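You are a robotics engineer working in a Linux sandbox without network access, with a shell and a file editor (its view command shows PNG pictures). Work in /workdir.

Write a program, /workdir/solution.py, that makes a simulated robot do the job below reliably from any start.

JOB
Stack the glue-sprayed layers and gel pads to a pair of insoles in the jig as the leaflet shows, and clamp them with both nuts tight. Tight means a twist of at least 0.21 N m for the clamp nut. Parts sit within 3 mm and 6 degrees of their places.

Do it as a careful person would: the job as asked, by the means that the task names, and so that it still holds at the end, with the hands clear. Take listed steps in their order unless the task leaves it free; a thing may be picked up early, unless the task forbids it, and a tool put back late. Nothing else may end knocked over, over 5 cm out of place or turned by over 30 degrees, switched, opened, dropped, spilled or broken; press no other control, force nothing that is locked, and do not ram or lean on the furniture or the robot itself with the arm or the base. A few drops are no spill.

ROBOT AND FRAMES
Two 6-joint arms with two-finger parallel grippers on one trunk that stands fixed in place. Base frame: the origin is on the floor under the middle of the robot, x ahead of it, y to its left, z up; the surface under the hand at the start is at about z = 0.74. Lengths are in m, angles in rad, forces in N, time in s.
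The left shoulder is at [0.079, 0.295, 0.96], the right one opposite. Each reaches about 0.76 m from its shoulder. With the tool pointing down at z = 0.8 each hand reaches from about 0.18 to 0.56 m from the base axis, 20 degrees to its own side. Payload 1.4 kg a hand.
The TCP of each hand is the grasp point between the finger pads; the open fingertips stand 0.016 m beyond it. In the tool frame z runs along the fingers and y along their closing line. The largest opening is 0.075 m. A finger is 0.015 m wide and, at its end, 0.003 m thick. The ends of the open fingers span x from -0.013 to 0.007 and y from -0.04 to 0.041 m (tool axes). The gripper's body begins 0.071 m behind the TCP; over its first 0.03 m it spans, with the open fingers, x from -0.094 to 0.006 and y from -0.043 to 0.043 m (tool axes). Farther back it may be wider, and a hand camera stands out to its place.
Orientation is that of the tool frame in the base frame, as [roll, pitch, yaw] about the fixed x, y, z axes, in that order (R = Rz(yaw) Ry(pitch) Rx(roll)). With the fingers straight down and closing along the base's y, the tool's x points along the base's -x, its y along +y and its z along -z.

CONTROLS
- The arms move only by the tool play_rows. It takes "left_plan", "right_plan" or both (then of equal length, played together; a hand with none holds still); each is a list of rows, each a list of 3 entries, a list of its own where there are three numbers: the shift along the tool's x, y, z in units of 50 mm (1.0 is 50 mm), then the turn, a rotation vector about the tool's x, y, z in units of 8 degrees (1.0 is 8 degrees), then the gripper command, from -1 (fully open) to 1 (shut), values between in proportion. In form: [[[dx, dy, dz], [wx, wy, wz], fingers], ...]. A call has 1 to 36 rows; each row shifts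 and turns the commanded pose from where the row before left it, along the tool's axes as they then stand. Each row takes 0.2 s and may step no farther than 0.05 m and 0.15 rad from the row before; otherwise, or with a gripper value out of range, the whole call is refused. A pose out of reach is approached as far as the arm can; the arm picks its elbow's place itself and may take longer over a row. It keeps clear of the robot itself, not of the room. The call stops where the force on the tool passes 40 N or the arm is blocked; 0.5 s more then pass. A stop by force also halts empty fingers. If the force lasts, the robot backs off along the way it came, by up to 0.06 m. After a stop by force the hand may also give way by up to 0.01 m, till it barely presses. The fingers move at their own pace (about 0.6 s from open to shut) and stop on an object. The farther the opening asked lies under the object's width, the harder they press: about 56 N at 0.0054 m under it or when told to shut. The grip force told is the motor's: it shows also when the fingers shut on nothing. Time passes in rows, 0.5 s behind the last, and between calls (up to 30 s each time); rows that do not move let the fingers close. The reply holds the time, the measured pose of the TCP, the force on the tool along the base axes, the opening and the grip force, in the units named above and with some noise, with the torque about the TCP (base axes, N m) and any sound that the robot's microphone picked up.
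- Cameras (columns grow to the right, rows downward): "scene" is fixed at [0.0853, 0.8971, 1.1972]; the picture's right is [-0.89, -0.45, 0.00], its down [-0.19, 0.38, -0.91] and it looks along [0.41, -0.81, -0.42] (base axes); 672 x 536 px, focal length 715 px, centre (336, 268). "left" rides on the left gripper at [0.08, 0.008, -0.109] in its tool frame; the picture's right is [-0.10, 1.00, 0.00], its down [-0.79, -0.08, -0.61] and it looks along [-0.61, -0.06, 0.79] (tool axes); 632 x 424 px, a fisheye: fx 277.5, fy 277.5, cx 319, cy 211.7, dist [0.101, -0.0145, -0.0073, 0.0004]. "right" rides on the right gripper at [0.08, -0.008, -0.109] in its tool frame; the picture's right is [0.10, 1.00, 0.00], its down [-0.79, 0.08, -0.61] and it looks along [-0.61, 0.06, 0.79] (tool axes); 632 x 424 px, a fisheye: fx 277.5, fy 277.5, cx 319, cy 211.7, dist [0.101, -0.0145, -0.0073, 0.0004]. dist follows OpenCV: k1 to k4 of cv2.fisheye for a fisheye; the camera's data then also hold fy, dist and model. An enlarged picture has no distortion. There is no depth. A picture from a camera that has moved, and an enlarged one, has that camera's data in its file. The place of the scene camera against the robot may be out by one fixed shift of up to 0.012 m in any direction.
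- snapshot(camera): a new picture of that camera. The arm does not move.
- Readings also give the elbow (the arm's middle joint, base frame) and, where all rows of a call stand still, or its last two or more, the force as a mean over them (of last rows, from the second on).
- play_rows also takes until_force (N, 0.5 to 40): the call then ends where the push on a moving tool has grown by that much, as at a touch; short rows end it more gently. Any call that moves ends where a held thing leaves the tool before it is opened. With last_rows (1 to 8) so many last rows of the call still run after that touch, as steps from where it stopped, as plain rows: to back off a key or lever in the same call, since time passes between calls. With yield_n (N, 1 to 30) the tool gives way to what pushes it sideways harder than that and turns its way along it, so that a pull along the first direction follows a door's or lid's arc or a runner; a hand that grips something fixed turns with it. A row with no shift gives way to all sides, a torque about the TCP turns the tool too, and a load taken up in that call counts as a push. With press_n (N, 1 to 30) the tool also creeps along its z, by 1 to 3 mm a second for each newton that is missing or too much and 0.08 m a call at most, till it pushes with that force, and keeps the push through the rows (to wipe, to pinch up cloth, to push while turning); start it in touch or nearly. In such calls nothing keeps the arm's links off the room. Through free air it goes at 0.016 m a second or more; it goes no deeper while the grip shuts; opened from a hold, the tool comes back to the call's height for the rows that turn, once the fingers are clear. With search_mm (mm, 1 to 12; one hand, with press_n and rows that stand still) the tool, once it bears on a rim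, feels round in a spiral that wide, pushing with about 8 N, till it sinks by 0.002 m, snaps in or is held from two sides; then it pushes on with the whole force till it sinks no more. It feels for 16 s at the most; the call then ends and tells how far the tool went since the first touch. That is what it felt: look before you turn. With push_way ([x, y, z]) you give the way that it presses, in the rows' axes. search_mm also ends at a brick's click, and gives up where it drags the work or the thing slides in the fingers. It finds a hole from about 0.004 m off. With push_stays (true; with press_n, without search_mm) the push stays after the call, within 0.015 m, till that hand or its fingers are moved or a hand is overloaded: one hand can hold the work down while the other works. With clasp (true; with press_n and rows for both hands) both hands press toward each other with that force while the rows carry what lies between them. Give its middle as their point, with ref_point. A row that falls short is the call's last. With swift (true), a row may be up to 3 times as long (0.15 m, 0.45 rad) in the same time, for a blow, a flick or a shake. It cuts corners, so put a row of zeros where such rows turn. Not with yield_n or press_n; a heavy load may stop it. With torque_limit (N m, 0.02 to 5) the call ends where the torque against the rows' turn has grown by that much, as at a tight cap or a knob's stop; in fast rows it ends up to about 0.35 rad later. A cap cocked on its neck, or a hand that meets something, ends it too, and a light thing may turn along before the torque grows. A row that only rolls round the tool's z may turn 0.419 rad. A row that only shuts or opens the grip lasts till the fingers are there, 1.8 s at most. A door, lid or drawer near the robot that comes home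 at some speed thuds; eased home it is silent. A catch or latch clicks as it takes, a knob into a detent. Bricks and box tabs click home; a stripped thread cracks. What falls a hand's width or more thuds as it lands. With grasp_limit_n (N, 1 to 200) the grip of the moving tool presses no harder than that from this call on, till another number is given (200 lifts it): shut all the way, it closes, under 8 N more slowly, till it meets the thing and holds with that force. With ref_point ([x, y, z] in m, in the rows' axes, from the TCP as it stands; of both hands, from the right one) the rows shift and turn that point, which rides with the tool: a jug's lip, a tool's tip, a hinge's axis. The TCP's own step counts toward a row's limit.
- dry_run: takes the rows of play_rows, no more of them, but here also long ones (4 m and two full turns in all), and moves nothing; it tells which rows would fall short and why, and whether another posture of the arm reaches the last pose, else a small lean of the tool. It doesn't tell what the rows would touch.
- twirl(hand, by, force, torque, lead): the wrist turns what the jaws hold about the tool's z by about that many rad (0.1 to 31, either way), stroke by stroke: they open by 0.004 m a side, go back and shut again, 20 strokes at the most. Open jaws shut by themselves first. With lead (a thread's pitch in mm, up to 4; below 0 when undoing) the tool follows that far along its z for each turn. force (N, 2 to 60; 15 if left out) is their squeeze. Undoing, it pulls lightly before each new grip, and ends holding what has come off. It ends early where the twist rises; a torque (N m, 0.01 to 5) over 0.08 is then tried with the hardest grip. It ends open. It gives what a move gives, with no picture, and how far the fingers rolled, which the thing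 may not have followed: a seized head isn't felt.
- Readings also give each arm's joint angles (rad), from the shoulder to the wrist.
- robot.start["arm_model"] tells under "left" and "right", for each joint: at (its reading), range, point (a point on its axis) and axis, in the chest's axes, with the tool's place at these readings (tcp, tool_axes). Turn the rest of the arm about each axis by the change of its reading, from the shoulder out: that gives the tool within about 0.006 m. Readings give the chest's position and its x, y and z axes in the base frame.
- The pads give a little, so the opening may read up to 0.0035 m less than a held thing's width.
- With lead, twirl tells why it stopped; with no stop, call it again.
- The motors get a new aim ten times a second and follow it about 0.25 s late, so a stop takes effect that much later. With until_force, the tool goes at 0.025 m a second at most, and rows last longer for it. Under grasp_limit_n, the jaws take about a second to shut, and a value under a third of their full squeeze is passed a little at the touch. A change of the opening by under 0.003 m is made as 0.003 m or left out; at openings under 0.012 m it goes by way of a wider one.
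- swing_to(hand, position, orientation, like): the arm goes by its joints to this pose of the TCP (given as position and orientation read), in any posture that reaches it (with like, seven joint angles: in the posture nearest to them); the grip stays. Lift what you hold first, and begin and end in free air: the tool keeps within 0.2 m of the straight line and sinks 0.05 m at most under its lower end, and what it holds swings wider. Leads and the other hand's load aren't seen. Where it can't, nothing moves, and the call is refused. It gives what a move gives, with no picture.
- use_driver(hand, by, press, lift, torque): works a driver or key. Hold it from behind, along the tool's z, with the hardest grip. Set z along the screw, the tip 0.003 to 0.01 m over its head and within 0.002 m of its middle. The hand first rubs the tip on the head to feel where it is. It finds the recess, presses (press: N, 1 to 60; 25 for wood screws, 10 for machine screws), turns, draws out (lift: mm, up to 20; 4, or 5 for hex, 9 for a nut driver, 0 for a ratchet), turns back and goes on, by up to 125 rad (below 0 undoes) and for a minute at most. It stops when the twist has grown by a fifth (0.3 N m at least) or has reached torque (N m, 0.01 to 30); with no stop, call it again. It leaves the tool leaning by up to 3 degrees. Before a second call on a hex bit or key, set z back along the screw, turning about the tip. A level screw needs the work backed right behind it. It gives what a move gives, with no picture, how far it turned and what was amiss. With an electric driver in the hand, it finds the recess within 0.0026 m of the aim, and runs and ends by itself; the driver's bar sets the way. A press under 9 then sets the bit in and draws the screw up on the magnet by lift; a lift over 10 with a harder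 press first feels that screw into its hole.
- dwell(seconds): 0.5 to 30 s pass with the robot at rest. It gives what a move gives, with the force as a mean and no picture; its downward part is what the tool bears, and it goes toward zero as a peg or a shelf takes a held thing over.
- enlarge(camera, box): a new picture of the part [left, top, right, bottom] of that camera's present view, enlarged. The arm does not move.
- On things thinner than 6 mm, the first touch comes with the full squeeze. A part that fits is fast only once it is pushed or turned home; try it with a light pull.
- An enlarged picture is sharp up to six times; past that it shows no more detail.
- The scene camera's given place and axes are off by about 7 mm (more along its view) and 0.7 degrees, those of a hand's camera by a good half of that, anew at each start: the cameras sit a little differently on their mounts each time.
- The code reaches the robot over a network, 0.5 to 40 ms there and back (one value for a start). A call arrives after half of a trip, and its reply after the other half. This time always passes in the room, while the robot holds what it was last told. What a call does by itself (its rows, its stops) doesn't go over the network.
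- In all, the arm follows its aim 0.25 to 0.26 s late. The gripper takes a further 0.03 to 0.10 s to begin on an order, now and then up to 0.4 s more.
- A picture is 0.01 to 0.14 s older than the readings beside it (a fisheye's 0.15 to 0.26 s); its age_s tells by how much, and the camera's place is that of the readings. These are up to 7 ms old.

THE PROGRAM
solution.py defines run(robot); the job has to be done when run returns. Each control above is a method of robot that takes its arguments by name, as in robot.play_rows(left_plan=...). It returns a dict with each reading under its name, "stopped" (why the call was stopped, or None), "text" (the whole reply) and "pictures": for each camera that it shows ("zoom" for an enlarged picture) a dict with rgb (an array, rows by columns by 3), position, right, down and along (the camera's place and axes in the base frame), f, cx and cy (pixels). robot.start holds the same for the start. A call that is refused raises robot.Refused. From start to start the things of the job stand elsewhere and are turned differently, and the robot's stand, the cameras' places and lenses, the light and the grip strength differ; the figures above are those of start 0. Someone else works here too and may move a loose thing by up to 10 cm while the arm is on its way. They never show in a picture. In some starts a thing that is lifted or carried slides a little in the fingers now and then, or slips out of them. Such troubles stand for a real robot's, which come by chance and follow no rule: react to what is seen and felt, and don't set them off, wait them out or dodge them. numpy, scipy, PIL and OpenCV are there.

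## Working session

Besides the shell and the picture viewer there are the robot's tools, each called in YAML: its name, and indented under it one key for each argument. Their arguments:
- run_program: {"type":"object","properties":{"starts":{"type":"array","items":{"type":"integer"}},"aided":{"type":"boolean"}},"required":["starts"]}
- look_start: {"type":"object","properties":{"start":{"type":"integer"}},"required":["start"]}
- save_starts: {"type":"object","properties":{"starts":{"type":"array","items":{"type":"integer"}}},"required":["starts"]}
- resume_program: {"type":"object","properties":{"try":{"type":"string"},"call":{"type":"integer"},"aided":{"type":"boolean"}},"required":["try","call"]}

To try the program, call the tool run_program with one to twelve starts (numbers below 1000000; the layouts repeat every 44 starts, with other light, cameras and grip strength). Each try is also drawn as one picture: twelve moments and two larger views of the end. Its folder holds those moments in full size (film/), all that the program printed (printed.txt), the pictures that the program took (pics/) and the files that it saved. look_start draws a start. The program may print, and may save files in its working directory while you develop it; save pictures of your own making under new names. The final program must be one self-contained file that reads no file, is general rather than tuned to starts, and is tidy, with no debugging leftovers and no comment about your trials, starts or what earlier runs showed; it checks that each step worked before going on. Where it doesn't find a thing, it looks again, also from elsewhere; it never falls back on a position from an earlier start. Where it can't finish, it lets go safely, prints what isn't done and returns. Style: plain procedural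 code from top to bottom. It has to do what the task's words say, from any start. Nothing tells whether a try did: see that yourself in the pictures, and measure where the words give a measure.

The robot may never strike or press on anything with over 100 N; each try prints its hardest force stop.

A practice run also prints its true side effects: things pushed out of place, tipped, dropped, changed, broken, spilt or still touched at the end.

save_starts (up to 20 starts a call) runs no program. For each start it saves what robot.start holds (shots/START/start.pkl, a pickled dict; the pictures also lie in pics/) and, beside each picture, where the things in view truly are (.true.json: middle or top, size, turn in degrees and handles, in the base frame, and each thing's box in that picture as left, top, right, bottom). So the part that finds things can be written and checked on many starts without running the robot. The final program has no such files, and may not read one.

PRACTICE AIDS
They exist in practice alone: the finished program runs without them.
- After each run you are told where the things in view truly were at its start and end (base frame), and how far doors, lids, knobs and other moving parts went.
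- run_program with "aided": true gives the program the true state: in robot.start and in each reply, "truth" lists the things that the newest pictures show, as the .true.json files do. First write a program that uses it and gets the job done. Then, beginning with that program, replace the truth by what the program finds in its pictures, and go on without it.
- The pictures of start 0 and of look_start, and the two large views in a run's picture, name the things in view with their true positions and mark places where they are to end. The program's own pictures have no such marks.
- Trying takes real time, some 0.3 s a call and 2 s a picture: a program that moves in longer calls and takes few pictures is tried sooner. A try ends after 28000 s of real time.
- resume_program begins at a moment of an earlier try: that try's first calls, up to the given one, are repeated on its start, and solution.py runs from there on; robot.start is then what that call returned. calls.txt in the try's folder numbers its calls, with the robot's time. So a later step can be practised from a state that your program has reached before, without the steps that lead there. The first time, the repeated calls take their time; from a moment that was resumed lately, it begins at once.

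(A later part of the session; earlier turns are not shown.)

View /workdir/pics/a.png

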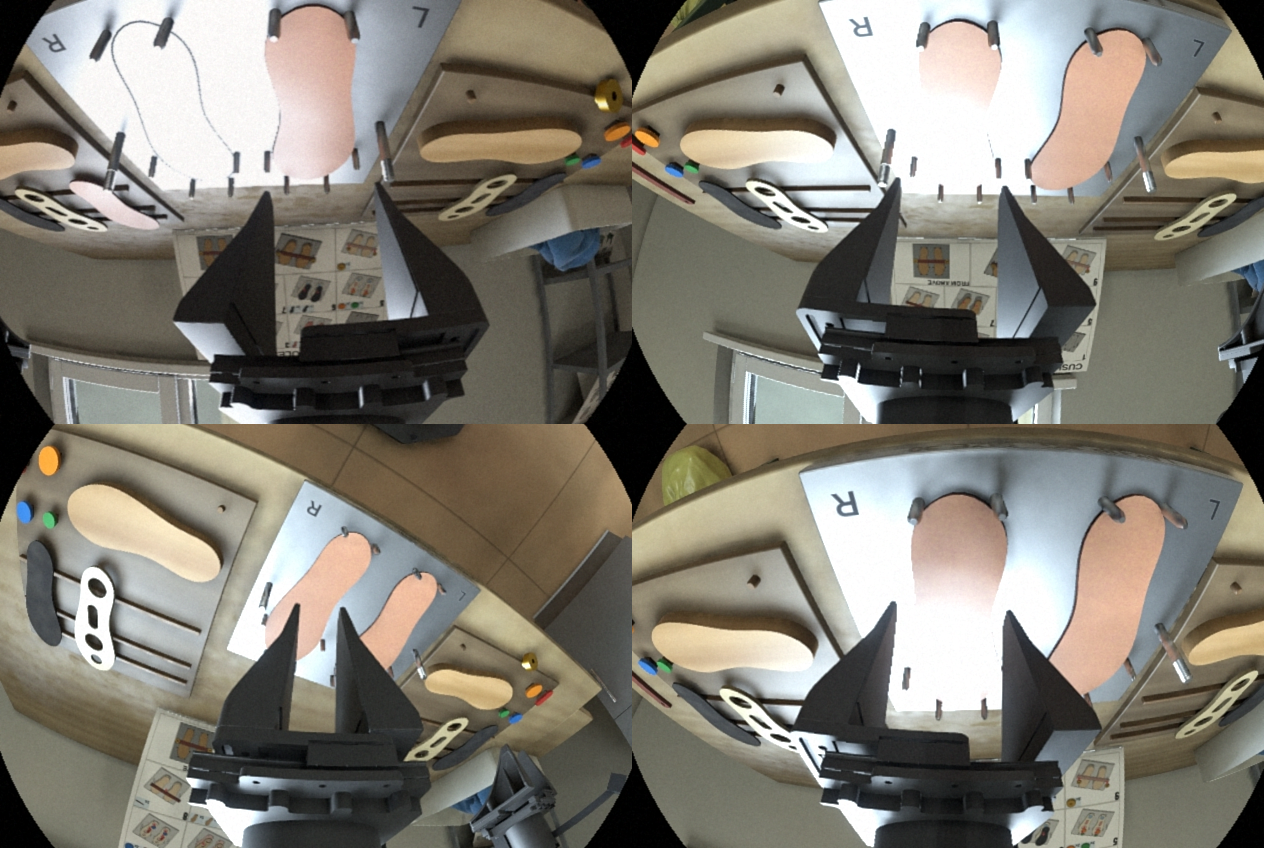

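```bash
cd /workdir && python - <<'E'
from PIL import Image
import numpy as np,glob,cv2,os
# how much wide glare do the runs' pictures have?
for r in sorted(glob.glob('runs/060_*'))+sorted(glob.glob('runs/058_*')):
    a=[];mx=[]
    for f in sorted(glob.glob(r+'/pics/*_[lr]*.png'))[::3]:
        im=cv2.GaussianBlur(cv2.imread(f),(0,0),0.8).min(2)
        e=cv2.erode(im,np.ones((25,25),np.uint8))
        a.append((e>225).mean());mx.append(e.max())
    print(r,len(a),'share>1%%: %.2f'%np.mean(np.array(a)>0.01),'max %.3f'%max(a),'top',sorted(mx)[-3:])
im=cv2.imread('runs/060_start105/pics/168_right.png');print(im[150,320],im[120,390],cv2.GaussianBlur(im,(0,0),0.8)[130:170,300:340].min((0,1)))
im=cv2.imread('runs/060_start105/pics/146_left.png');print(im[100,170],cv2.GaussianBlur(im,(0,0),0.8)[70:110,150:190].min((0,1)),im.max((0,1)))
fs=sorted(glob.glob('runs/060_start108/pics/*_[lr]*.png'),key=lambda f:int(os.path.basename(f).split('_')[0]))
print([os.path.basename(f)[:-4] for f in fs if 560<int(os.path.basename(f).split('_')[0])<900])
E
```

```text
runs/060_start100 53 share>1%: 0.00 max 0.008 top [np.uint8(237), np.uint8(237), np.uint8(244)]
runs/060_start101 51 share>1%: 0.31 max 0.027 top [np.uint8(253), np.uint8(253), np.uint8(253)]
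runs/060_start104 56 share>1%: 0.04 max 0.014 top [np.uint8(254), np.uint8(254), np.uint8(254)]
runs/060_start105 26 share>1%: 0.31 max 0.053 top [np.uint8(253), np.uint8(253), np.uint8(253)]
runs/060_start108 75 share>1%: 0.05 max 0.020 top [np.uint8(254), np.uint8(254), np.uint8(254)]
runs/060_start111 51 share>1%: 0.02 max 0.011 top [np.uint8(254), np.uint8(254), np.uint8(254)]
runs/060_start115 49 share>1%: 0.06 max 0.019 top [np.uint8(253), np.uint8(253), np.uint8(253)]
runs/060_start121 52 share>1%: 0.00 max 0.000 top [np.uint8(181), np.uint8(183), np.uint8(186)]
runs/060_start127 51 share>1%: 0.02 max 0.014 top [np.uint8(254), np.uint8(254), np.uint8(254)]
runs/060_start129 52 share>1%: 0.00 max 0.003 top [np.uint8(232), np.uint8(243), np.uint8(253)]
runs/060_start132 54 share>1%: 0.00 max 0.002 top [np.uint8(226), np.uint8(230), np.uint8(252)]
runs/060_start138 50 share>1%: 0.00 max 0.000 top [np.uint8(185), np.uint8(189), np.uint8(204)]
runs/058_start34 48 share>1%: 0.08 max 0.022 top [np.uint8(254), np.uint8(254), np.uint8(254)]
runs/058_start35 52 share>1%: 0.06 max 0.025 top [np.uint8(253), np.uint8(253), np.uint8(253)]
runs/058_start36 47 share>1%: 0.00 max 0.006 top [np.uint8(239), np.uint8(239), np.uint8(248)]
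runs/058_start37 52 share>1%: 0.00 max 0.000 top [np.uint8(181), np.uint8(183), np.uint8(192)]
runs/058_start38 54 share>1%: 0.00 max 0.008 top [np.uint8(251), np.uint8(252), np.uint8(252)]
runs/058_start39 55 share>1%: 0.02 max 0.017 top [np.uint8(239), np.uint8(240), np.uint8(242)]
runs/058_start40 48 share>1%: 0.17 max 0.031 top [np.uint8(252), np.uint8(252), np.uint8(252)]
runs/058_start41 55 share>1%: 0.09 max 0.023 top [np.uint8(254), np.uint8(254), np.uint8(254)]
runs/058_start42 52 share>1%: 0.00 max 0.000 top [np.uint8(215), np.uint8(215), np.uint8(217)]
runs/058_start43 52 share>1%: 0.00 max 0.000 top [np.uint8(182), np.uint8(187), np.uint8(195)]
runs/058_start54 48 share>1%: 0.00 max 0.007 top [np.uint8(246), np.uint8(247), np.uint8(249)]
runs/058_start64 60 share>1%: 0.05 max 0.021 top [np.uint8(254), np.uint8(254), np.uint8(254)]
[255 253 255] [255 253 254] [252 251 252]
[250 253 253] [242 244 247] [255 255 255]
['564_left', '566_left', '568_left', '570_left', '578_left', '580_left', '583_left', '587_left', '589_left', '591_left', '593_left', '599_left', '601_left', '603_left', '605_left', '610_left', '612_left', '614_left', '616_left', '622_left', '629_left', '632_left', '636_right', '641_right', '645_right', '648_right', '652_right', '659_right', '660_left', '662_right', '663_left', '674_right', '678_right', '688_right', '690_right', '692_right', '694_right', '700_right', '704_right', '715_right', '719_left', '724_left', '726_left', '736_left', '741_left', '746_left', '752_left', '757_left', '762_left', '767_left', '774_left', '779_right', '784_right', '786_right', '797_right', '802_right', '807_right', '812_right', '817_right', '822_right', '827_right', '834_right', '840_right', '848_right', '854_left', '858_left', '864_left', '871_left', '878_left', '886_left',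 '892_right', '896_right']
```

View /workdir/runs/060_start108/film.png

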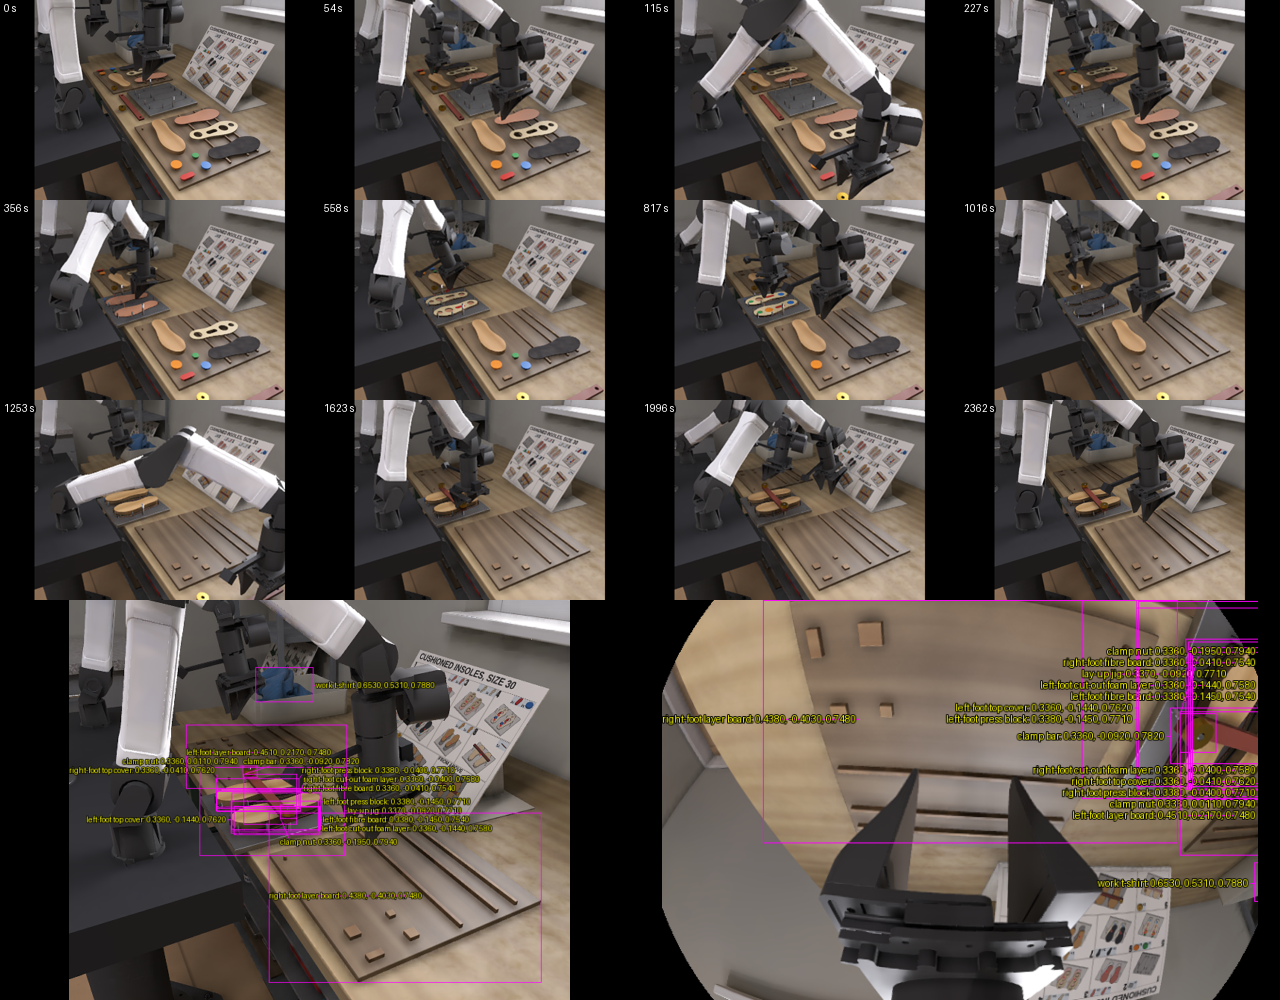

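```bash
cd /workdir; ls; wc -l src/*; diff -r src /tmp/src060 && echo same
```

```text
ba.py
build.py
dev.py
devlog.py
ed.py
exp
final.py
k0.py
lg.sh
mock.py
mont.py
pics
py.sh
rng.sh
runs
shots
solution.py
src
start0
sv.py
   263 src/arm.py
    30 src/cam.py
   207 src/edges.py
   209 src/find.py
   196 src/handle.py
   144 src/kin.py
   110 src/look.py
    58 src/move.py
     1 src/order.txt
   139 src/shapes.py
   785 src/steps.py
   204 src/survey.py
  2346 total
same
```

```bash
cd /workdir; cat src/steps.py
```

```text
# ---------------------------------------------------------------- the lay-up

LEVEL = {"board": 14, "foam": 17, "cover": 22, "block": 25, "bar": 39, "nut": 47}
# How far a pad's tint is at least above the foam's where there is no glare.
PAD_TINT = {"heel": 0.5, "arch": 0.45, "ball": 0.7, "toe": 0.15}


def seat(name):
    """Where a layer, block or pad belongs."""
    side, kind = name.split()
    if kind in CUT_OUTS:
        x, y = CUT_OUTS[kind]
        return THINGS[side + " foam"]["pose"] @ flat(x * MM, y * SIDE[side] * MM, 0)
    return THINGS["jig"]["pose"] @ flat(NEST[0] * MM, NEST[1] * SIDE[side] * MM, LEVEL[kind] * MM)


def over_nest(name, ahead, height, pitch):
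    """A layer's pose with its heel that far ahead of its seat and that high over the table (mm), toe raised."""
    return pitched(seat(name) @ frame((ahead * MM, 0, (height - LEVEL[kind_of(name)]) * MM)), -0.09, pitch * DEG)


def sole_grasp(hand, name, goal):
    """A grasp across the waist or heel of a layer or block, from either end, that can bring it to the goal."""
    side, kind = name.split()
    spots = np.multiply([WAIST, HEEL], (MM, SIDE[side] * MM, SIDE[side] * DEG))
    height = 4 if kind == "block" else THICK[kind] - 6.5 if THINGS[name]["on"] == side + " tray" else -1.5
    places = [flat(x, y, height * MM, yaw + back) for x, y, yaw in spots for back in (0, np.pi)]
    goals = [frame((0.008, 0, 0)) @ pitched(goal, WAIST[0] * MM, tip * DEG) for tip in (-4, 4)]
    return choose_grasp(hand, name, places, goals)


def turn_across(robot, hand, name):
    """Lays a sole across the arm's line, from where the wrist can turn it either way; a layer rests on the block."""
    side, kind = name.split()
    block = side + " block"
    if kind == "block":
        rest = THINGS[side + " tray"]["pose"] @ tray_place(kind, SIDE[side])
    else:
        locate(robot, hand, block)
        travel(robot, hand, in_reach(hand, tool_at(middle_of(block) + [0, 0, 0.1])))
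        confirm(robot, hand, block)
        rest = THINGS[block]["pose"] @ flat(0, 0, THICK["block"] * MM, np.pi)
    waist = rest @ frame((WAIST[0] * MM, 0, 0))
    angle = wrap(2 * (radial(hand, waist[:3, 3]) - yaw_of(rest) - WAIST[2] * SIDE[side] * DEG) + np.pi) / 2
    goal = waist @ flat(0, 0, 0, np.clip(angle, -0.35, 0.35)) @ frame((-WAIST[0] * MM, -WAIST[1] * SIDE[side] * MM, 0))
    pick(robot, hand, name, *sole_grasp(hand, name, goal))
    put_down(robot, hand, goal)


def lower_sole(robot, hand, name, height):
    """Lowers the held sole between the pins, heel first, and rocks it where it catches on one."""
    low = over_nest(name, -2, height, 0)
    heel, tool = low @ frame((-0.09, 0, 0)), holding_at(hand, low)
    move(robot, hand, (holding_at(hand, over_nest(name, 3, 30.5, 4)), SLOW),
         (holding_at(hand, over_nest(name, -3, 30.5, 4)), SLOW / 2), (tool, SLOW / 2))
    for size in (0, 1, 1.7):
        if size:
            bear(robot, hand, [(heel @ flat(0, 0, 0, rock * 1.2 * DEG) @ inverse(heel) @ tool, 0.4 * rock * low[:3, 1])
                               for rock in size * np.sin(np.arange(1, 13) * np.pi / 6)])
        check_load(robot, hand)
        ends = apply(THINGS[name]["pose"], [(0.09, 0, 0), (-0.09, 0, 0)])[:, 2] - TABLE
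        LOG('DOWN', name, offset(name, seat(name)), ends * 1000)
        if ends.max() < (PIN_TOP - 3) * MM:
            return
    raise Mishap(f"the {name} has caught on a pin")


def lay_sole(robot, hand, name):
    """Lays a layer or a press block in the middle of its nest."""
    if not ARMS[hand]["holds"]:
        locate(robot, hand, name)
        try:
            grasp = sole_grasp(hand, name, seat(name))
        except Mishap:
            turn_across(robot, hand, name)
            grasp = sole_grasp(hand, name, seat(name))
        pick(robot, hand, name, *grasp)
    travel(robot, hand, holding_at(hand, over_nest(name, 3, 44, 4)))
    check_load(robot, hand)
    for _ in range(5):
        off = offset(name, over_nest(name, 3, 39, 4))
        heel, ball = off[1] + off[5] * DEG * np.array([-90, 40])
        LOG('hover', _, off, heel, ball)
        if abs(heel) < 1.5 and abs(ball) < 0.8 and abs(off[0]) < 3:
            break
        nudge(robot, hand, holding_at(hand, over_nest(name, 3, 39, 4)))
    tips = apply(inverse(ARMS[hand]["grip"]), TIP + [(TIP_HALF, 0, 0), (-TIP_HALF, 0, 0)])
    lower_sole(robot, hand, name, LEVEL[kind_of(name)] + np.clip(0.7 - tips[:, 2].min() / MM, 1.5, 5))
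    for _ in range(3):
        off = offset(name, seat(name))[:2]
        LOG('centre', off)
        if np.hypot(*off) < 1.1:
            break
        nudge(robot, hand, frame(-seat(name)[:3, :2] @ off * 0.8 * MM) @ tool_pose(hand))
    let_go(robot, hand, "jig")
    THINGS[name]["pose"] = seat(name)
    rise(robot, hand)
    view = look(robot, hand, {name: lying(2 * MM, 0.02)})
    off = offset(name, seat(name))
    LOG('PLACED', name, off, view["seen"][name])
    if not shows(view, name, 0.6) or np.hypot(*off[:2]) > 3 or abs(off[5]) > 4:
        lose(name)
        raise Mishap(f"the {name} doesn't lie flat in its nest")


def facing(hand, pose, symmetry):
    """The pose of a thing that looks the same that many times round, turned to point away from the arm."""
    return pose @ flat(0, 0, 0, 2 * np.pi / symmetry * np.round(
        (radial(hand, pose[:3, 3]) / 2 - yaw_of(pose)) * symmetry / (2 * np.pi)))


def over_cut_out(hand, name, ahead, height, pitch):
    """A pad's pose with its near edge that far ahead of its place and above it (mm), far edge raised."""
    place = facing(hand, seat(name), 2) @ flat(0, 0, 0, THINGS[name]["turn"]) @ frame((ahead * MM, 0, height * MM))
    return pitched(place, -PAD_SIZE[kind_of(name)][0] / 2 * MM, pitch * DEG)


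def touching(hand, name, point):
    """A tool pose with the fingertips on a point by a pad's cut-out, turned as for laying the pad."""
    return least_tilted(hand, point, THINGS[name]["turn"] or radial(hand, point) / 2, (0.012, 0, 0))


def is_empty(view, name):
    """Whether a pad's cut-out shows its dark far wall, and not the pad's colour."""
    rim = THINGS[name]["shape"]["slabs"][0]
    to_eye = unit((apply(inverse(seat(name)), view["pose"][:3, 3]) - rim["points"]) * [1, 1, 0])
    far = rim["points"][np.cross(to_eye, rim["along"])[:, 2] < -0.8]
    spots = apply(seat(name), [share * far + [0, 0, z * MM] for share, z in ((1, 2.5), (1, 8), (0.2, 5))])
    wall, foam, middle = np.median(np.log(sample(view["smooth"], project(view, spots)) + 12), axis=1)
    LOG('empty', np.mean(foam - wall), (middle - foam) @ TINT[kind_of(name)])
    return np.mean(foam - wall) > 0.5 and (middle - foam) @ TINT[kind_of(name)] < PAD_TINT[kind_of(name)]


def is_flush(robot, hand, name):
    """Whether a pad lies flush in its cut-out; if not, finds how it lies on the rim or the foam, or loses it."""
    pad, (length, width) = THINGS[name], PAD_SIZE[kind_of(name)]
    spin = 1 if length > width else 1e-6
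    pad.pop("sought at", None)
    pad.update(on=name.split()[0] + " foam", pose=seat(name))
    view = look(robot, hand, {pad["on"]: lying(1 * MM, 0.01)}, zoom=middle_of(name))
    home, pad["pose"] = seat(name), raised(seat(name), 5 * MM)
    guesses = [search([view], THINGS, [name], pad["pose"], [0.018, 0.018, 0, 0, 0, 0.4 * spin])[0] @ pad["pose"]]
    for angle in np.arange(12) * np.pi / 6:
        way = np.array([np.cos(angle), np.sin(angle), 0])
        span = width + (length - width) * abs(way[0])
        for out, lean in [(0.5, 0)] + [(out, 5 / (span - out)) for out in (1, 3, 6)]:
            guesses.append(home @ frame((out * way + [0, 0, lean * span / 2]) * MM, turn(np.cross(way, (0, 0, lean)))))
    spread = np.array([1.5 * MM, 1.5 * MM, 0.5 * MM, 0.05, 0.05, 0.04 * spin])
    share = best_fit(view, name, guesses, spread, (10, 6, 4, 3))
    rim = inverse(raised(home, 5 * MM))
    outline = apply(rim @ pad["pose"], visible_edges(view, THINGS, [name])[name][:, :3])
    eye = apply(rim, view["pose"][:3, 3])
    x, y, _ = (outline + (eye - outline) * outline[:, 2:] / (outline[:, 2:] - eye[2])).T / MM
    astray = np.abs(np.hypot(np.maximum(np.abs(x) - (length - width) / 2, 0), y) - width / 2) > 2
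    LOG('PAD', name, share, astray.mean(), offset(name, home))
    if share < 0.68 or (astray.mean() < 0.05 and is_empty(view, name)):
        lose(name)
    elif astray.mean() < 0.05:
        pad["pose"] = home
        return True
    return False


def push_in(robot, hand, name):
    """Pushes the raised edge of a leaning pad off the rim of its cut-out, and presses the pad home."""
    goal, (length, width) = apply(seat(name), (0, 0, 5 * MM)), PAD_SIZE[kind_of(name)]
    way = unit((goal - middle_of(name) + 0.02 * THINGS[name]["pose"][:3, 2]) * [1, 1, 0])
    end = goal - seat(name)[:3, 0] * (way @ seat(name)[:3, 0]) ** 3 * (length - width) / 2 * MM
    rim = touching(hand, name, end - way * width / 2 * MM)

    def tips(inward, height):
        return frame((inward * way + [0, 0, height]) * MM) @ rim

    ARMS[hand]["opening"] = 0
    move(robot, hand, (tips(-14, 14), EASY), (tips(-14, 2.5), SLOW))
    settle(robot, hand, tips(-14, 1.5), (2, 2, 1.2))
    bear(robot, hand, [(tips(inward, 1.2), 0.2 * way) for inward in (-11, -8, -5, -2)])
    LOG('pushed', miss(hand, tips(0, 0)), way)
    move(robot, hand, (tips(-9, 3), SLOW), (tips(-4, 12), SLOW), (tips(5, 10), SLOW))
    bear(robot, hand, [(tips(5, height), [0, 0, -force])
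                       for height, force in ((6, 0), (3, 0), (0, 1), (0, 2.5), (0, 2.5))])
    LOG('pressed', miss(hand, tips(5, 0)))
    move(robot, hand, (tips(5, 25), EASY))
    set_fingers(robot, hand, 0.04)


def dip_pad(robot, hand, name):
    """Dips the held pad's near edge into its cut-out and draws it against the wall; returns whether it has caught."""
    pitch = 20
    place = over_cut_out(hand, name, 0, 0, 0)

    def go(steps):
        bear(robot, hand, [(holding_at(hand, over_cut_out(hand, name, ahead, height, pitch)),
                            place[:3, :3] @ [-back, 0, -down]) for ahead, height, back, down in steps])
        edge = [-PAD_SIZE[kind_of(name)][0] / 2 * MM, 0, 0]
        LOG('pad', (apply(inverse(place) @ THINGS[name]["pose"], edge) - edge) / MM)
        return (apply(inverse(place) @ THINGS[name]["pose"], edge) - edge) / MM

    move(robot, hand, (holding_at(hand, over_cut_out(hand, name, 4.5, 11, pitch)), EASY))
    check_load(robot, hand, {name.split()[0] + " foam": lying(1 * MM, 0.01)})
    settle(robot, hand, holding_at(hand, over_cut_out(hand, name, 4.5, 8, pitch)), (1.5, 1.2, 4))
    ahead, aside, height = go([(4.5, 5, 0, 0), (4.5, 3, 0, 0), (4.5, 1.5, 0, 0.2)])
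    if height > 3:
        ahead, aside, height = go([(4.5, 1, 0, 0.6)] * 2)
    if ahead < 1.5 or abs(aside) > 2.5:
        return False
    for pull in (0.5, 0.9):
        ahead, aside, height = go([(2, min(height, 1.5) - 0.3, pull / 2, 0.2), (0, min(height, 1.5) - 0.5, pull, 0.2)])
        if ahead < 2.2:
            break
    return ahead > -1.5


def seat_pad(robot, hand, name):
    """Pushes a pad that leans in its cut-out home; returns whether it lies flush."""
    for pushes in range(4):
        if is_flush(robot, hand, name):
            return True
        if pushes == 3 or lean_of(name) < 4 * DEG:
            return False
        push_in(robot, hand, name)


def pad_grasp(hand, name):
    """A grasp that can bring the pad into its cut-out: along the sole, or else, with a round pad, across it."""
    for THINGS[name]["turn"] in np.array([0, -65, -95, -80] if is_round(name) else [0]) * SIDE[hand] * DEG:
        goals = [over_cut_out(hand, name, ahead, 0, pitch) for ahead, pitch in ((10, 14), (10, 20), (-5, 22))]
        place = flat(2.5 * MM, 0, 1.2 * MM)
        if any(reaches(hand, [goal @ tips_at(place, tilt * DEG) for goal in goals]) for tilt in range(0, 48, 2)):
            break
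    return choose_grasp(hand, name, [place], goals)


def lay_pad(robot, hand, name):
    """Sets a pad into its cut-out, near edge first, and sees to it that it lies flush."""
    pad = THINGS[name]
    if not ARMS[hand]["holds"]:
        if np.linalg.norm(pad.get("sought at", middle_of(name)) - seat(name)[:3, 3]) < 0.04:
            travel(robot, hand, touching(hand, name, apply(seat(name), (0, 0, 0.03))), 0.04)
            if seat_pad(robot, hand, name):
                return
        locate(robot, hand, name)
        pad["pose"] = facing(hand, pad["pose"], 2)
        pick(robot, hand, name, *pad_grasp(hand, name))
    travel(robot, hand, holding_at(hand, over_cut_out(hand, name, 4.5, 25, 20)))
    for _ in range(3):
        if dip_pad(robot, hand, name):
            break
    let_go(robot, hand)
    move(robot, hand, (raised(tool_pose(hand), 0.025), EASY))
    if not seat_pad(robot, hand, name):
        raise Mishap(f"the {name} doesn't lie flush in its cut-out")


# ---------------------------------------------------------------- the clamp

# The twist (N m) to which a nut is tightened, and the least that will do where the fingers keep slipping round it.
# The wrist's friction makes up 0.1 to 0.15 of the reading.
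FULL_TWIST, LEAST_TWIST = 0.52, 0.4
NUT_ROOM = 0.054
THREAD_PITCH = 1.25


def stud_top(hand):
    """The top of the stud that the hand serves."""
    return apply(THINGS["jig"]["pose"], np.array([0, STUD_Y * SIDE[hand] * THINGS["jig"]["left stud"], STUD_TOP]) * MM)


def share_out_studs():
    """Gives each hand a stud, so that the longer of the two reaches is as short as can be."""
    longest = {}
    for THINGS["jig"]["left stud"] in (1, -1):
        longest[THINGS["jig"]["left stud"]] = max(np.linalg.norm(stud_top(hand) - ARM_BASE[hand]) for hand in HANDS)
    THINGS["jig"]["left stud"] = min(longest, key=longest.get)


def studs_abreast():
    return abs(THINGS["jig"]["pose"][0, 0]) > 0.7


def watching(hand):
    """A tool pose from which the hand's camera sees one end of the bar, as it comes over the studs, from the side."""
    if studs_abreast():
        return tool_at(stud_top(hand) + [-0.03, 0.07 * SIDE[hand], 0.04], SIDE[hand] * 45 * DEG)
    return tool_at(THINGS["jig"]["pose"][:3, 3] + [-0.08, 0.16 * SIDE[hand], 0.1], -SIDE[hand] * 10 * DEG)


def watch_bar(robot, hand, view):
    """Measures the held bar with the other hand's camera too: its own looks along it and can't tell its ends."""
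    arm, bar = ARMS[hand], THINGS["bar"]
    views = [look(robot, OTHER[hand]), view]
    shift_thing("bar", search(views[:1], THINGS, ["bar"], bar["pose"], [0.012, 0.002, 0.002, 0, 0.02, 0])[0])
    views[1]["free"][views[1]["size"][1] // 2:] = 0
    fit(views, THINGS, ["bar"], {"bar": loose(2 * MM, 0.02)}, STEADY / 100)
    LOG('WATCH', difference(inverse(tool_pose(hand)) @ bar["pose"], arm["grip"]) / loose(MM, DEG))
    SHOW(views[0])
    arm["grip"] = inverse(tool_pose(hand)) @ bar["pose"]
    square_up(hand)


def wiggle_down(robot, hand, goal):
    """Wiggles the held bar or nut, ever harder as long as it catches on a stud, down to the goal."""
    name = ARMS[hand]["holds"]
    pattern = [(1, 0, 0), (-1, 0, 0), (0, 1, 0), (0, -1, 0), (0.5, 0, 1), (-0.5, 0, -1), (0, 0, 0)]
< truncated lines 307-470 >
... free = not nut["tight"]
    if np.linalg.norm(miss(hand, round_nut(name, high, tilt))) > 12:
        travel(robot, hand, raised(round_nut(name, (low + 2 * high) / 3, tilt), 0.02), NUT_ROOM)
        nut_height(robot, hand, name)
        move(robot, hand, (round_nut(name, (low + 2 * high) / 3, tilt), SLOW))
    for _ in range(int(14 * np.pi * 2 / (high - low))):
        heading = high if free else (low + 2 * high) / 3
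        circle(robot, hand, name, heading, tilt, 0.38)
        height = nut_height(robot, hand, name)
        nut["tight"] = not free and is_tight(robot, hand, name, heading, tilt)
        if nut["tight"] and height > LEVEL["nut"] + 4.5:
            raise Unfinished(f"the {name} jams on its stud")
        if nut["tight"] or height < nut["goal"]:
            return
        end = heading - 2 * np.pi * (height - nut["goal"]) / THREAD_PITCH - 0.5
        grip_nut(robot, hand, name, heading, tilt, 30)
        free = stroke(robot, hand, name, max(end, low), tilt, careful=height < LEVEL["nut"] + 2.5)
    raise Unfinished(f"the {name} doesn't come tight")


def start_nut(robot, hand, name):
    """Sets a nut on its stud and runs it down until it is just clear of the bar."""
    nut, (tilt, low, high) = THINGS[name], stroke_range(hand)
    locate(robot, hand, name)
    off = offset(name, frame(stud_top(hand)))
    if ARMS[hand]["holds"] or np.hypot(*off[:2]) > 4 or off[2] > -4:
        tool = round_nut(name, radial(hand, middle_of(name)), tilt, 6.5)
        handy = reaches(hand, [tool]) and awkwardness(hand, name, tool, obstacles(name)) < 30
        if ARMS[hand]["holds"] or lean_of(name) > 7 * DEG or not handy:
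            spot = apply(THINGS[hand + " tray"]["pose"], (-0.19, -0.04 * SIDE[hand], TRAY_TOP * MM))
            stand_nut(robot, hand, name, spot)
        nut["pose"] = flat(*nut["pose"][:3, 3], radial(hand, middle_of(name)))
        pick(robot, hand, name, inverse(nut["pose"]) @ round_nut(name, yaw_of(nut["pose"]), tilt, 6.5))
        slip_on(robot, hand, flat(*stud_top(hand), 0.35 * low + 0.65 * high), np.eye(4), NUT_BORE, 16, 8)
        nut.update(on="jig", pose=flat(*nut["pose"][:3, 3]))
        ARMS[hand]["holds"] = None
        stroke(robot, hand, name, low, tilt, careful=True)
    nut.update(goal=LEVEL["nut"] + 2, tight=False)
    run_down(robot, hand, name)


def tighten_nut(robot, hand, name):
    if THINGS[name]["on"] != "jig":
        start_nut(robot, hand, name)
    else:
        run_down(robot, hand, name)


def head_height(lean):
    """How high the middle of a nut's head is over what the nut rests on at that lean."""
    aside, up = abs(np.sin(lean)) / 2, np.cos(lean) / 2
    return max(BOSS_WIDTH * aside + (NUT_HEIGHT + BOSS_HEIGHT) * up,
               NUT_WIDTH * aside + (NUT_HEIGHT - BOSS_HEIGHT) * abs(up)) * MM


def take_nut(robot, hand, name):
    """Takes a nut however it lies, with the tool as nearly along its axis as the arm allows."""
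    nut, lean, others, ways = THINGS[name], lean_of(name), obstacles(name), []
    level = np.sin(lean) < 0.12
    away = radial(hand, middle_of(name)) / 2 if level else np.arctan2(*-nut["pose"][1::-1, 2])
    for aside in np.arange(-180, 180, 30 if level else 180) * DEG:
        for tilt in np.arange(-25, 46, 5) * DEG:
            tool, pitch = round_nut(name, away + aside, tilt, 6.5), lean * np.sign(np.cos(aside))
            if reaches(hand, [tool]):
                cost = abs(pitch - tilt) / DEG + 20 * abs(np.sin(aside)) + awkwardness(hand, name, tool, others)
                ways.append((cost, away + aside, pitch, tilt))
    if not ways:
        raise Mishap(f"the {hand} hand can't reach the {name}")
    _, heading, lean, tilt = min(ways)
    depth = min(6.5, (head_height(lean) - TIP_HALF * abs(np.sin(tilt)) - MM) / np.cos(tilt) / MM)
    nut["pose"] = pitched(flat(*middle_of(name), heading), 0, lean) @ frame((0, 0, -HEAD_MIDDLE))
    LOG('nut grasp', heading / DEG, tilt / DEG, lean / DEG)
    pick(robot, hand, name, inverse(nut["pose"]) @ round_nut(name, heading, tilt, depth))


def stand_nut(robot, hand, name, spot):
    """Sets a nut down at the spot, as nearly upright as the arm allows, and checks that it stands."""
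    if ARMS[hand]["holds"] != name:
        take_nut(robot, hand, name)
    for lean in sorted(np.arange(-180, 181, 5) * DEG, key=abs):
        pose = pitched(flat(*spot + [0, 0, head_height(lean)]), 0, lean) @ frame((0, 0, -HEAD_MIDDLE))
        tool = holding_at(hand, pose)
        if -27 * DEG < np.arctan2(tool[0, 2], -tool[2, 2]) < 42 * DEG and reaches(hand, [tool]):
            break
    else:
        raise Mishap(f"the {hand} hand can't set the {name} down")
    LOG('nut lean left', lean / DEG)
    put_down(robot, hand, pose)
    THINGS[name]["pose"] = flat(*THINGS[name]["pose"][:2, 3], spot[2])
    move(robot, hand, (raised(tool_pose(hand), 0.03), EASY))
    view = look(robot, hand, {name: lying(2 * MM, 0.05)})
    LOG('STOOD', name, view["seen"][name], (THINGS[name]["pose"][:3, 3] - spot) * 1000)
    if abs(lean) > 60 * DEG or not shows(view, name, 0.6):
        lose(name)
        raise Mishap(f"the {name} doesn't stand upright")


# ---------------------------------------------------------------- bringing the jig into reach, and back

def set_aside(robot, hand, name):
    """Moves the bar or a nut from the jig's way to the table beside a tray."""
    locate(robot, hand, name)
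    tray = THINGS[hand + " tray"]["pose"]
    if name == "bar":
        spot = tray @ frame((-0.11, 0.26 * SIDE[hand], 0))
        if ARMS[hand]["holds"] != name:
            take_bar(robot, hand, [spot])
        put_down(robot, hand, spot)
    elif ARMS[hand]["holds"] or abs(middle_of(name)[1] - THINGS["jig"]["pose"][1, 3]) < 0.15:
        stand_nut(robot, hand, name, apply(tray, (-0.2, 0.2 * SIDE[hand], 0)))


def haul(robot, way, force):
    """Moves both hands, and the jig with them, along the way; each raises its force (N) until it keeps up."""
    starts = {hand: tool_pose(hand) for hand in HANDS}
    forces = {hand: np.array(force) for hand in HANDS}
    origin = THINGS["jig"]["pose"][:3, 3]
    shares = np.linspace(0, 1, int(np.linalg.norm(way) / 0.003) + 2)[1:]
    for part in np.array_split(shares, len(shares) // 5 + 1) + [shares[-1:]]:
        play(robot, {hand: bearing(hand, [(frame(share * way) @ starts[hand], forces[hand]) for share in part])
                     for hand in HANDS})
        gone = np.array([apply(tool_pose(hand), TIP) - apply(starts[hand], TIP) for hand in HANDS])
        LOG('haul', *(part[-1] * way - gone) * 1000, forces)
        if np.ptp(gone[:, 0]) > 0.03:
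            break
        shift_thing("jig", frame((origin + gone.mean(0) - THINGS["jig"]["pose"][:3, 3]) * [1, 1, 0]))
        for hand, short in zip(HANDS, part[-1] * way - gone):
            forces[hand] = np.clip(forces[hand] + 100 * short, [-12, -2, -2], [12, 2, 2])
    play(robot, {hand: eased(hand, ARMS[hand]["command"], at_rest(hand, link_angles(hand)), SLOW / 2)
                 for hand in HANDS})


def refind_jig(robot):
    """Measures where the jig has got to, from one side or else the other, and checks that this is near its goal."""
    jig, names, expected = THINGS["jig"], carried_by("jig"), THINGS["jig"]["pose"]
    for hand in HANDS:
        rise(robot, hand)
    for hand in HANDS:
        stand_by(robot, OTHER[hand])
        station = tool_at(expected[:3, 3] + [-0.02, 0.12 * SIDE[hand], 0.14], -30 * SIDE[hand] * DEG, 15 * DEG)
        travel(robot, hand, in_reach(hand, station))
        view = take_view(robot, hand)
        fit([view], THINGS, [name for name in THINGS if name not in names], {}, ROUGH, (7, 4, 3))
        for spread in ([0.03, 0.02, 0, 0, 0, 0.12], [0.005, 0.005, 0, 0, 0, 0.03]):
            shift_thing("jig", search([view], THINGS, names, jig["pose"], spread)[0])
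        seen = fit([view], THINGS, list(THINGS), {"jig": lying(0.005, 0.05)}, ROUGH)[0]
        LOG('JIG AT', THINGS["jig"]["pose"][:2, 3] * 1000, yaw_of(THINGS["jig"]["pose"]) / DEG, seen["jig"])
        SHOW(view)
        if matched({name: seen[name] for name in names}) > 0.5:
            break
        shift_thing("jig", expected @ inverse(jig["pose"]))
    else:
        raise Unfinished("the jig isn't found")
    if np.linalg.norm(jig["goal"] - jig["pose"][:3, 3]) > 0.025:
        raise Mishap("the jig hasn't come along")


def jig_grasp(hand, goal):
    """The tool pose, in the jig's frame, for sliding it to the goal: on a nut, else on the outermost stud or pin."""
    jig = THINGS["jig"]
    if THINGS[hand + " nut"]["on"] == "jig":
        spot = stud_top(hand) + [0.004, 0, -0.013]
    else:
        tops = apply(jig["pose"], jig["shape"]["rods"][:, [0, 1, 4]])
        spot = tops[np.argmax(tops @ [-0.2, SIDE[hand], 0])] - [0, 0, 0.014]
    return inverse(jig["pose"]) @ least_tilted(hand, spot, radial(hand, spot), goal - jig["pose"][:3, 3])


def slide_jig(robot, first, name):
    """Slides the jig over the table to its goal with both hands."""
    jig, clamped = THINGS[name], THINGS["bar"]["on"] == name
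    room = NUT_ROOM if clamped else 0.03
    for hand in (first, OTHER[first]):
        grasp = jig_grasp(hand, jig["goal"])
        travel(robot, hand, raised(jig["pose"] @ grasp, 0.025), room)
        look(robot, hand)
        move(robot, hand, (jig["pose"] @ grasp, SLOW))
        settle(robot, hand, jig["pose"] @ grasp, (2, 2, 2))
        set_fingers(robot, hand, 0, grasp_limit_n=35)
        LOG('GRIP rod', ARMS[hand]["width"] * 1000, np.arccos(-grasp[2, 2]) / DEG)
        if not (feels(hand, "nut") if clamped else ARMS[hand]["width"] > 2 * MM):
            raise Mishap("the fingers missed the jig")
    try:
        haul(robot, jig["goal"] - jig["pose"][:3, 3], [6 if clamped else -4, 0, 0])
    except Mishap as mishap:
        print(f"Sliding the jig: {mishap}")
    for hand in HANDS:
        set_fingers(robot, hand, room)
    refind_jig(robot)


def pull_needed():
    """How far the jig has to come nearer for the hands to get at their studs and nests from above."""
    waists = {hand: apply(seat(hand + " board"), (WAIST[0] * MM, 0, 0)) - [0.015, 0, 0] for hand in HANDS}
    ahead, across, _ = np.transpose([spot - ARM_BASE[hand]
                                     for hand in HANDS for spot in (stud_top(hand), waists[hand])])
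    excess = np.max(ahead - np.sqrt(np.maximum(0.485 ** 2 - across ** 2, 0)))
    return min(excess, 0.13 if studs_abreast() else 0.16, THINGS["jig"]["pose"][0, 3] - 0.35)


# ---------------------------------------------------------------- the job

def recover(robot):
    """After a mishap, finds out whether the hands still have their loads."""
    note_reply(robot.dwell(seconds=1))
    for hand, arm in ARMS.items():
        name = arm["holds"]
        if name and not feels(hand, name):
            arm["holds"] = None
            lose(name)
        if not arm["holds"] and arm["opening"] == 0:
            set_fingers(robot, hand, min(arm["width"] + 0.015, 0.075))


def do(robot, step, hand, name):
    """Does one step with one thing; after a mishap it tries again, now and then with a fresh grip."""
    for attempt in range(10):
        try:
            if attempt:
                recover(robot)
            stand_by(robot, OTHER[hand])
            for arm in ARMS.values():
                arm["adrift"] = True
            if ARMS[hand]["holds"] and attempt % 3 == 0:
                put_back(robot, hand)
            step(robot, hand, name)
            CHECK(name)
            return
        except (Mishap, robot.Refused) as mishap:
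            print(f"Trying again: {mishap}")
            LOG('MISHAP', mishap)
    raise Unfinished(f"the {name} isn't in place")


def make_room(robot):
    jig = THINGS["jig"]["pose"][:3, 3]
    for name, form, y in (("bar", bar_shape(), 0), ("left nut", nut_shape(), 0.17), ("right nut", nut_shape(), -0.14)):
        THINGS[name] = {"shape": form, "pose": frame(jig + [-0.19, y, 0])}
        lose(name)
    share_out_studs()
    if pull_needed() > 0.015:
        for hand, name in (("left", "left nut"), ("right", "right nut"), ("right", "bar")):
            do(robot, set_aside, hand, name)
        THINGS["jig"]["goal"] = jig - [pull_needed(), 0, 0]
        do(robot, slide_jig, "left", "jig")
        CHECK('pulled')


def lay_up(robot):
    for kind in ("board", "foam", "arch", "heel", "toe", "ball", "cover", "block"):
        for hand in HANDS:
            if THINGS[f"{hand} {kind}"]["on"] not in ("jig", hand + " foam"):
                do(robot, lay_pad if kind in PAD_SIZE else lay_sole, hand, f"{hand} {kind}")


def clamp(robot):
    """Puts on the bar and the nuts. They are tightened by turns, as a tilted bar would squeeze the layers out."""
    if THINGS["bar"]["on"] != "jig":
        do(robot, lay_bar, "right", "bar")
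    nuts = {hand: THINGS[hand + " nut"] for hand in HANDS}
    for hand in HANDS:
        if nuts[hand]["on"] != "jig":
            do(robot, start_nut, hand, hand + " nut")
    found_tight = 0
    for count, hand in enumerate(HANDS * 12):
        nuts[hand]["goal"] = 0 if nuts[OTHER[hand]]["tight"] else LEVEL["nut"] + 1.2 - 0.35 * count
        do(robot, tighten_nut, hand, hand + " nut")
        found_tight = found_tight + 1 if nuts[hand]["tight"] else 0
        if found_tight == 3:
            return
    raise Unfinished("the nuts don't come tight")


def return_jig(robot, home):
    """Slides the jig back toward where it stood, as far as the hands reach."""
    jig = THINGS["jig"]
    for short in np.arange(0.015, home[0] - jig["pose"][0, 3] - 0.025, 0.005):
        jig["goal"] = home - [short, 0, 0]
        ends = {hand: stud_top(hand) + jig["goal"] - jig["pose"][:3, 3] for hand in HANDS}
        if all(reaches(hand, [tool_at(ends[hand], radial(hand, stud_top(hand)), 45 * DEG)], 0.04) for hand in HANDS):
            LOG('short', short)
            do(robot, slide_jig, "left", "jig")
            return


def withdraw(robot):
    """Puts back what a hand still holds, and takes both hands clear of the work."""
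    for hand, arm in ARMS.items():
        for _ in range(2):
            try:
                recover(robot)
                if arm["holds"]:
                    put_back(robot, hand)
                rise(robot, hand)
                if hand + " tray" in THINGS:
                    stand_by(robot, hand)
                break
            except (Mishap, Unfinished, robot.Refused) as mishap:
                print(f"The {hand} hand isn't clear yet: {mishap}")


def run(robot):
    try:
        survey(robot)
        CHECK('survey')
        home = THINGS["jig"]["pose"][:3, 3]
        make_room(robot)
        lay_up(robot)
        clamp(robot)
        print("The insoles are laid up and both nuts are tight.")
        return_jig(robot, home)
    except (Unfinished, Mishap, robot.Refused) as problem:
        print(f"Not done: {problem}")
        LOG('UNFINISHED', problem)
    finally:
        withdraw(robot)
```

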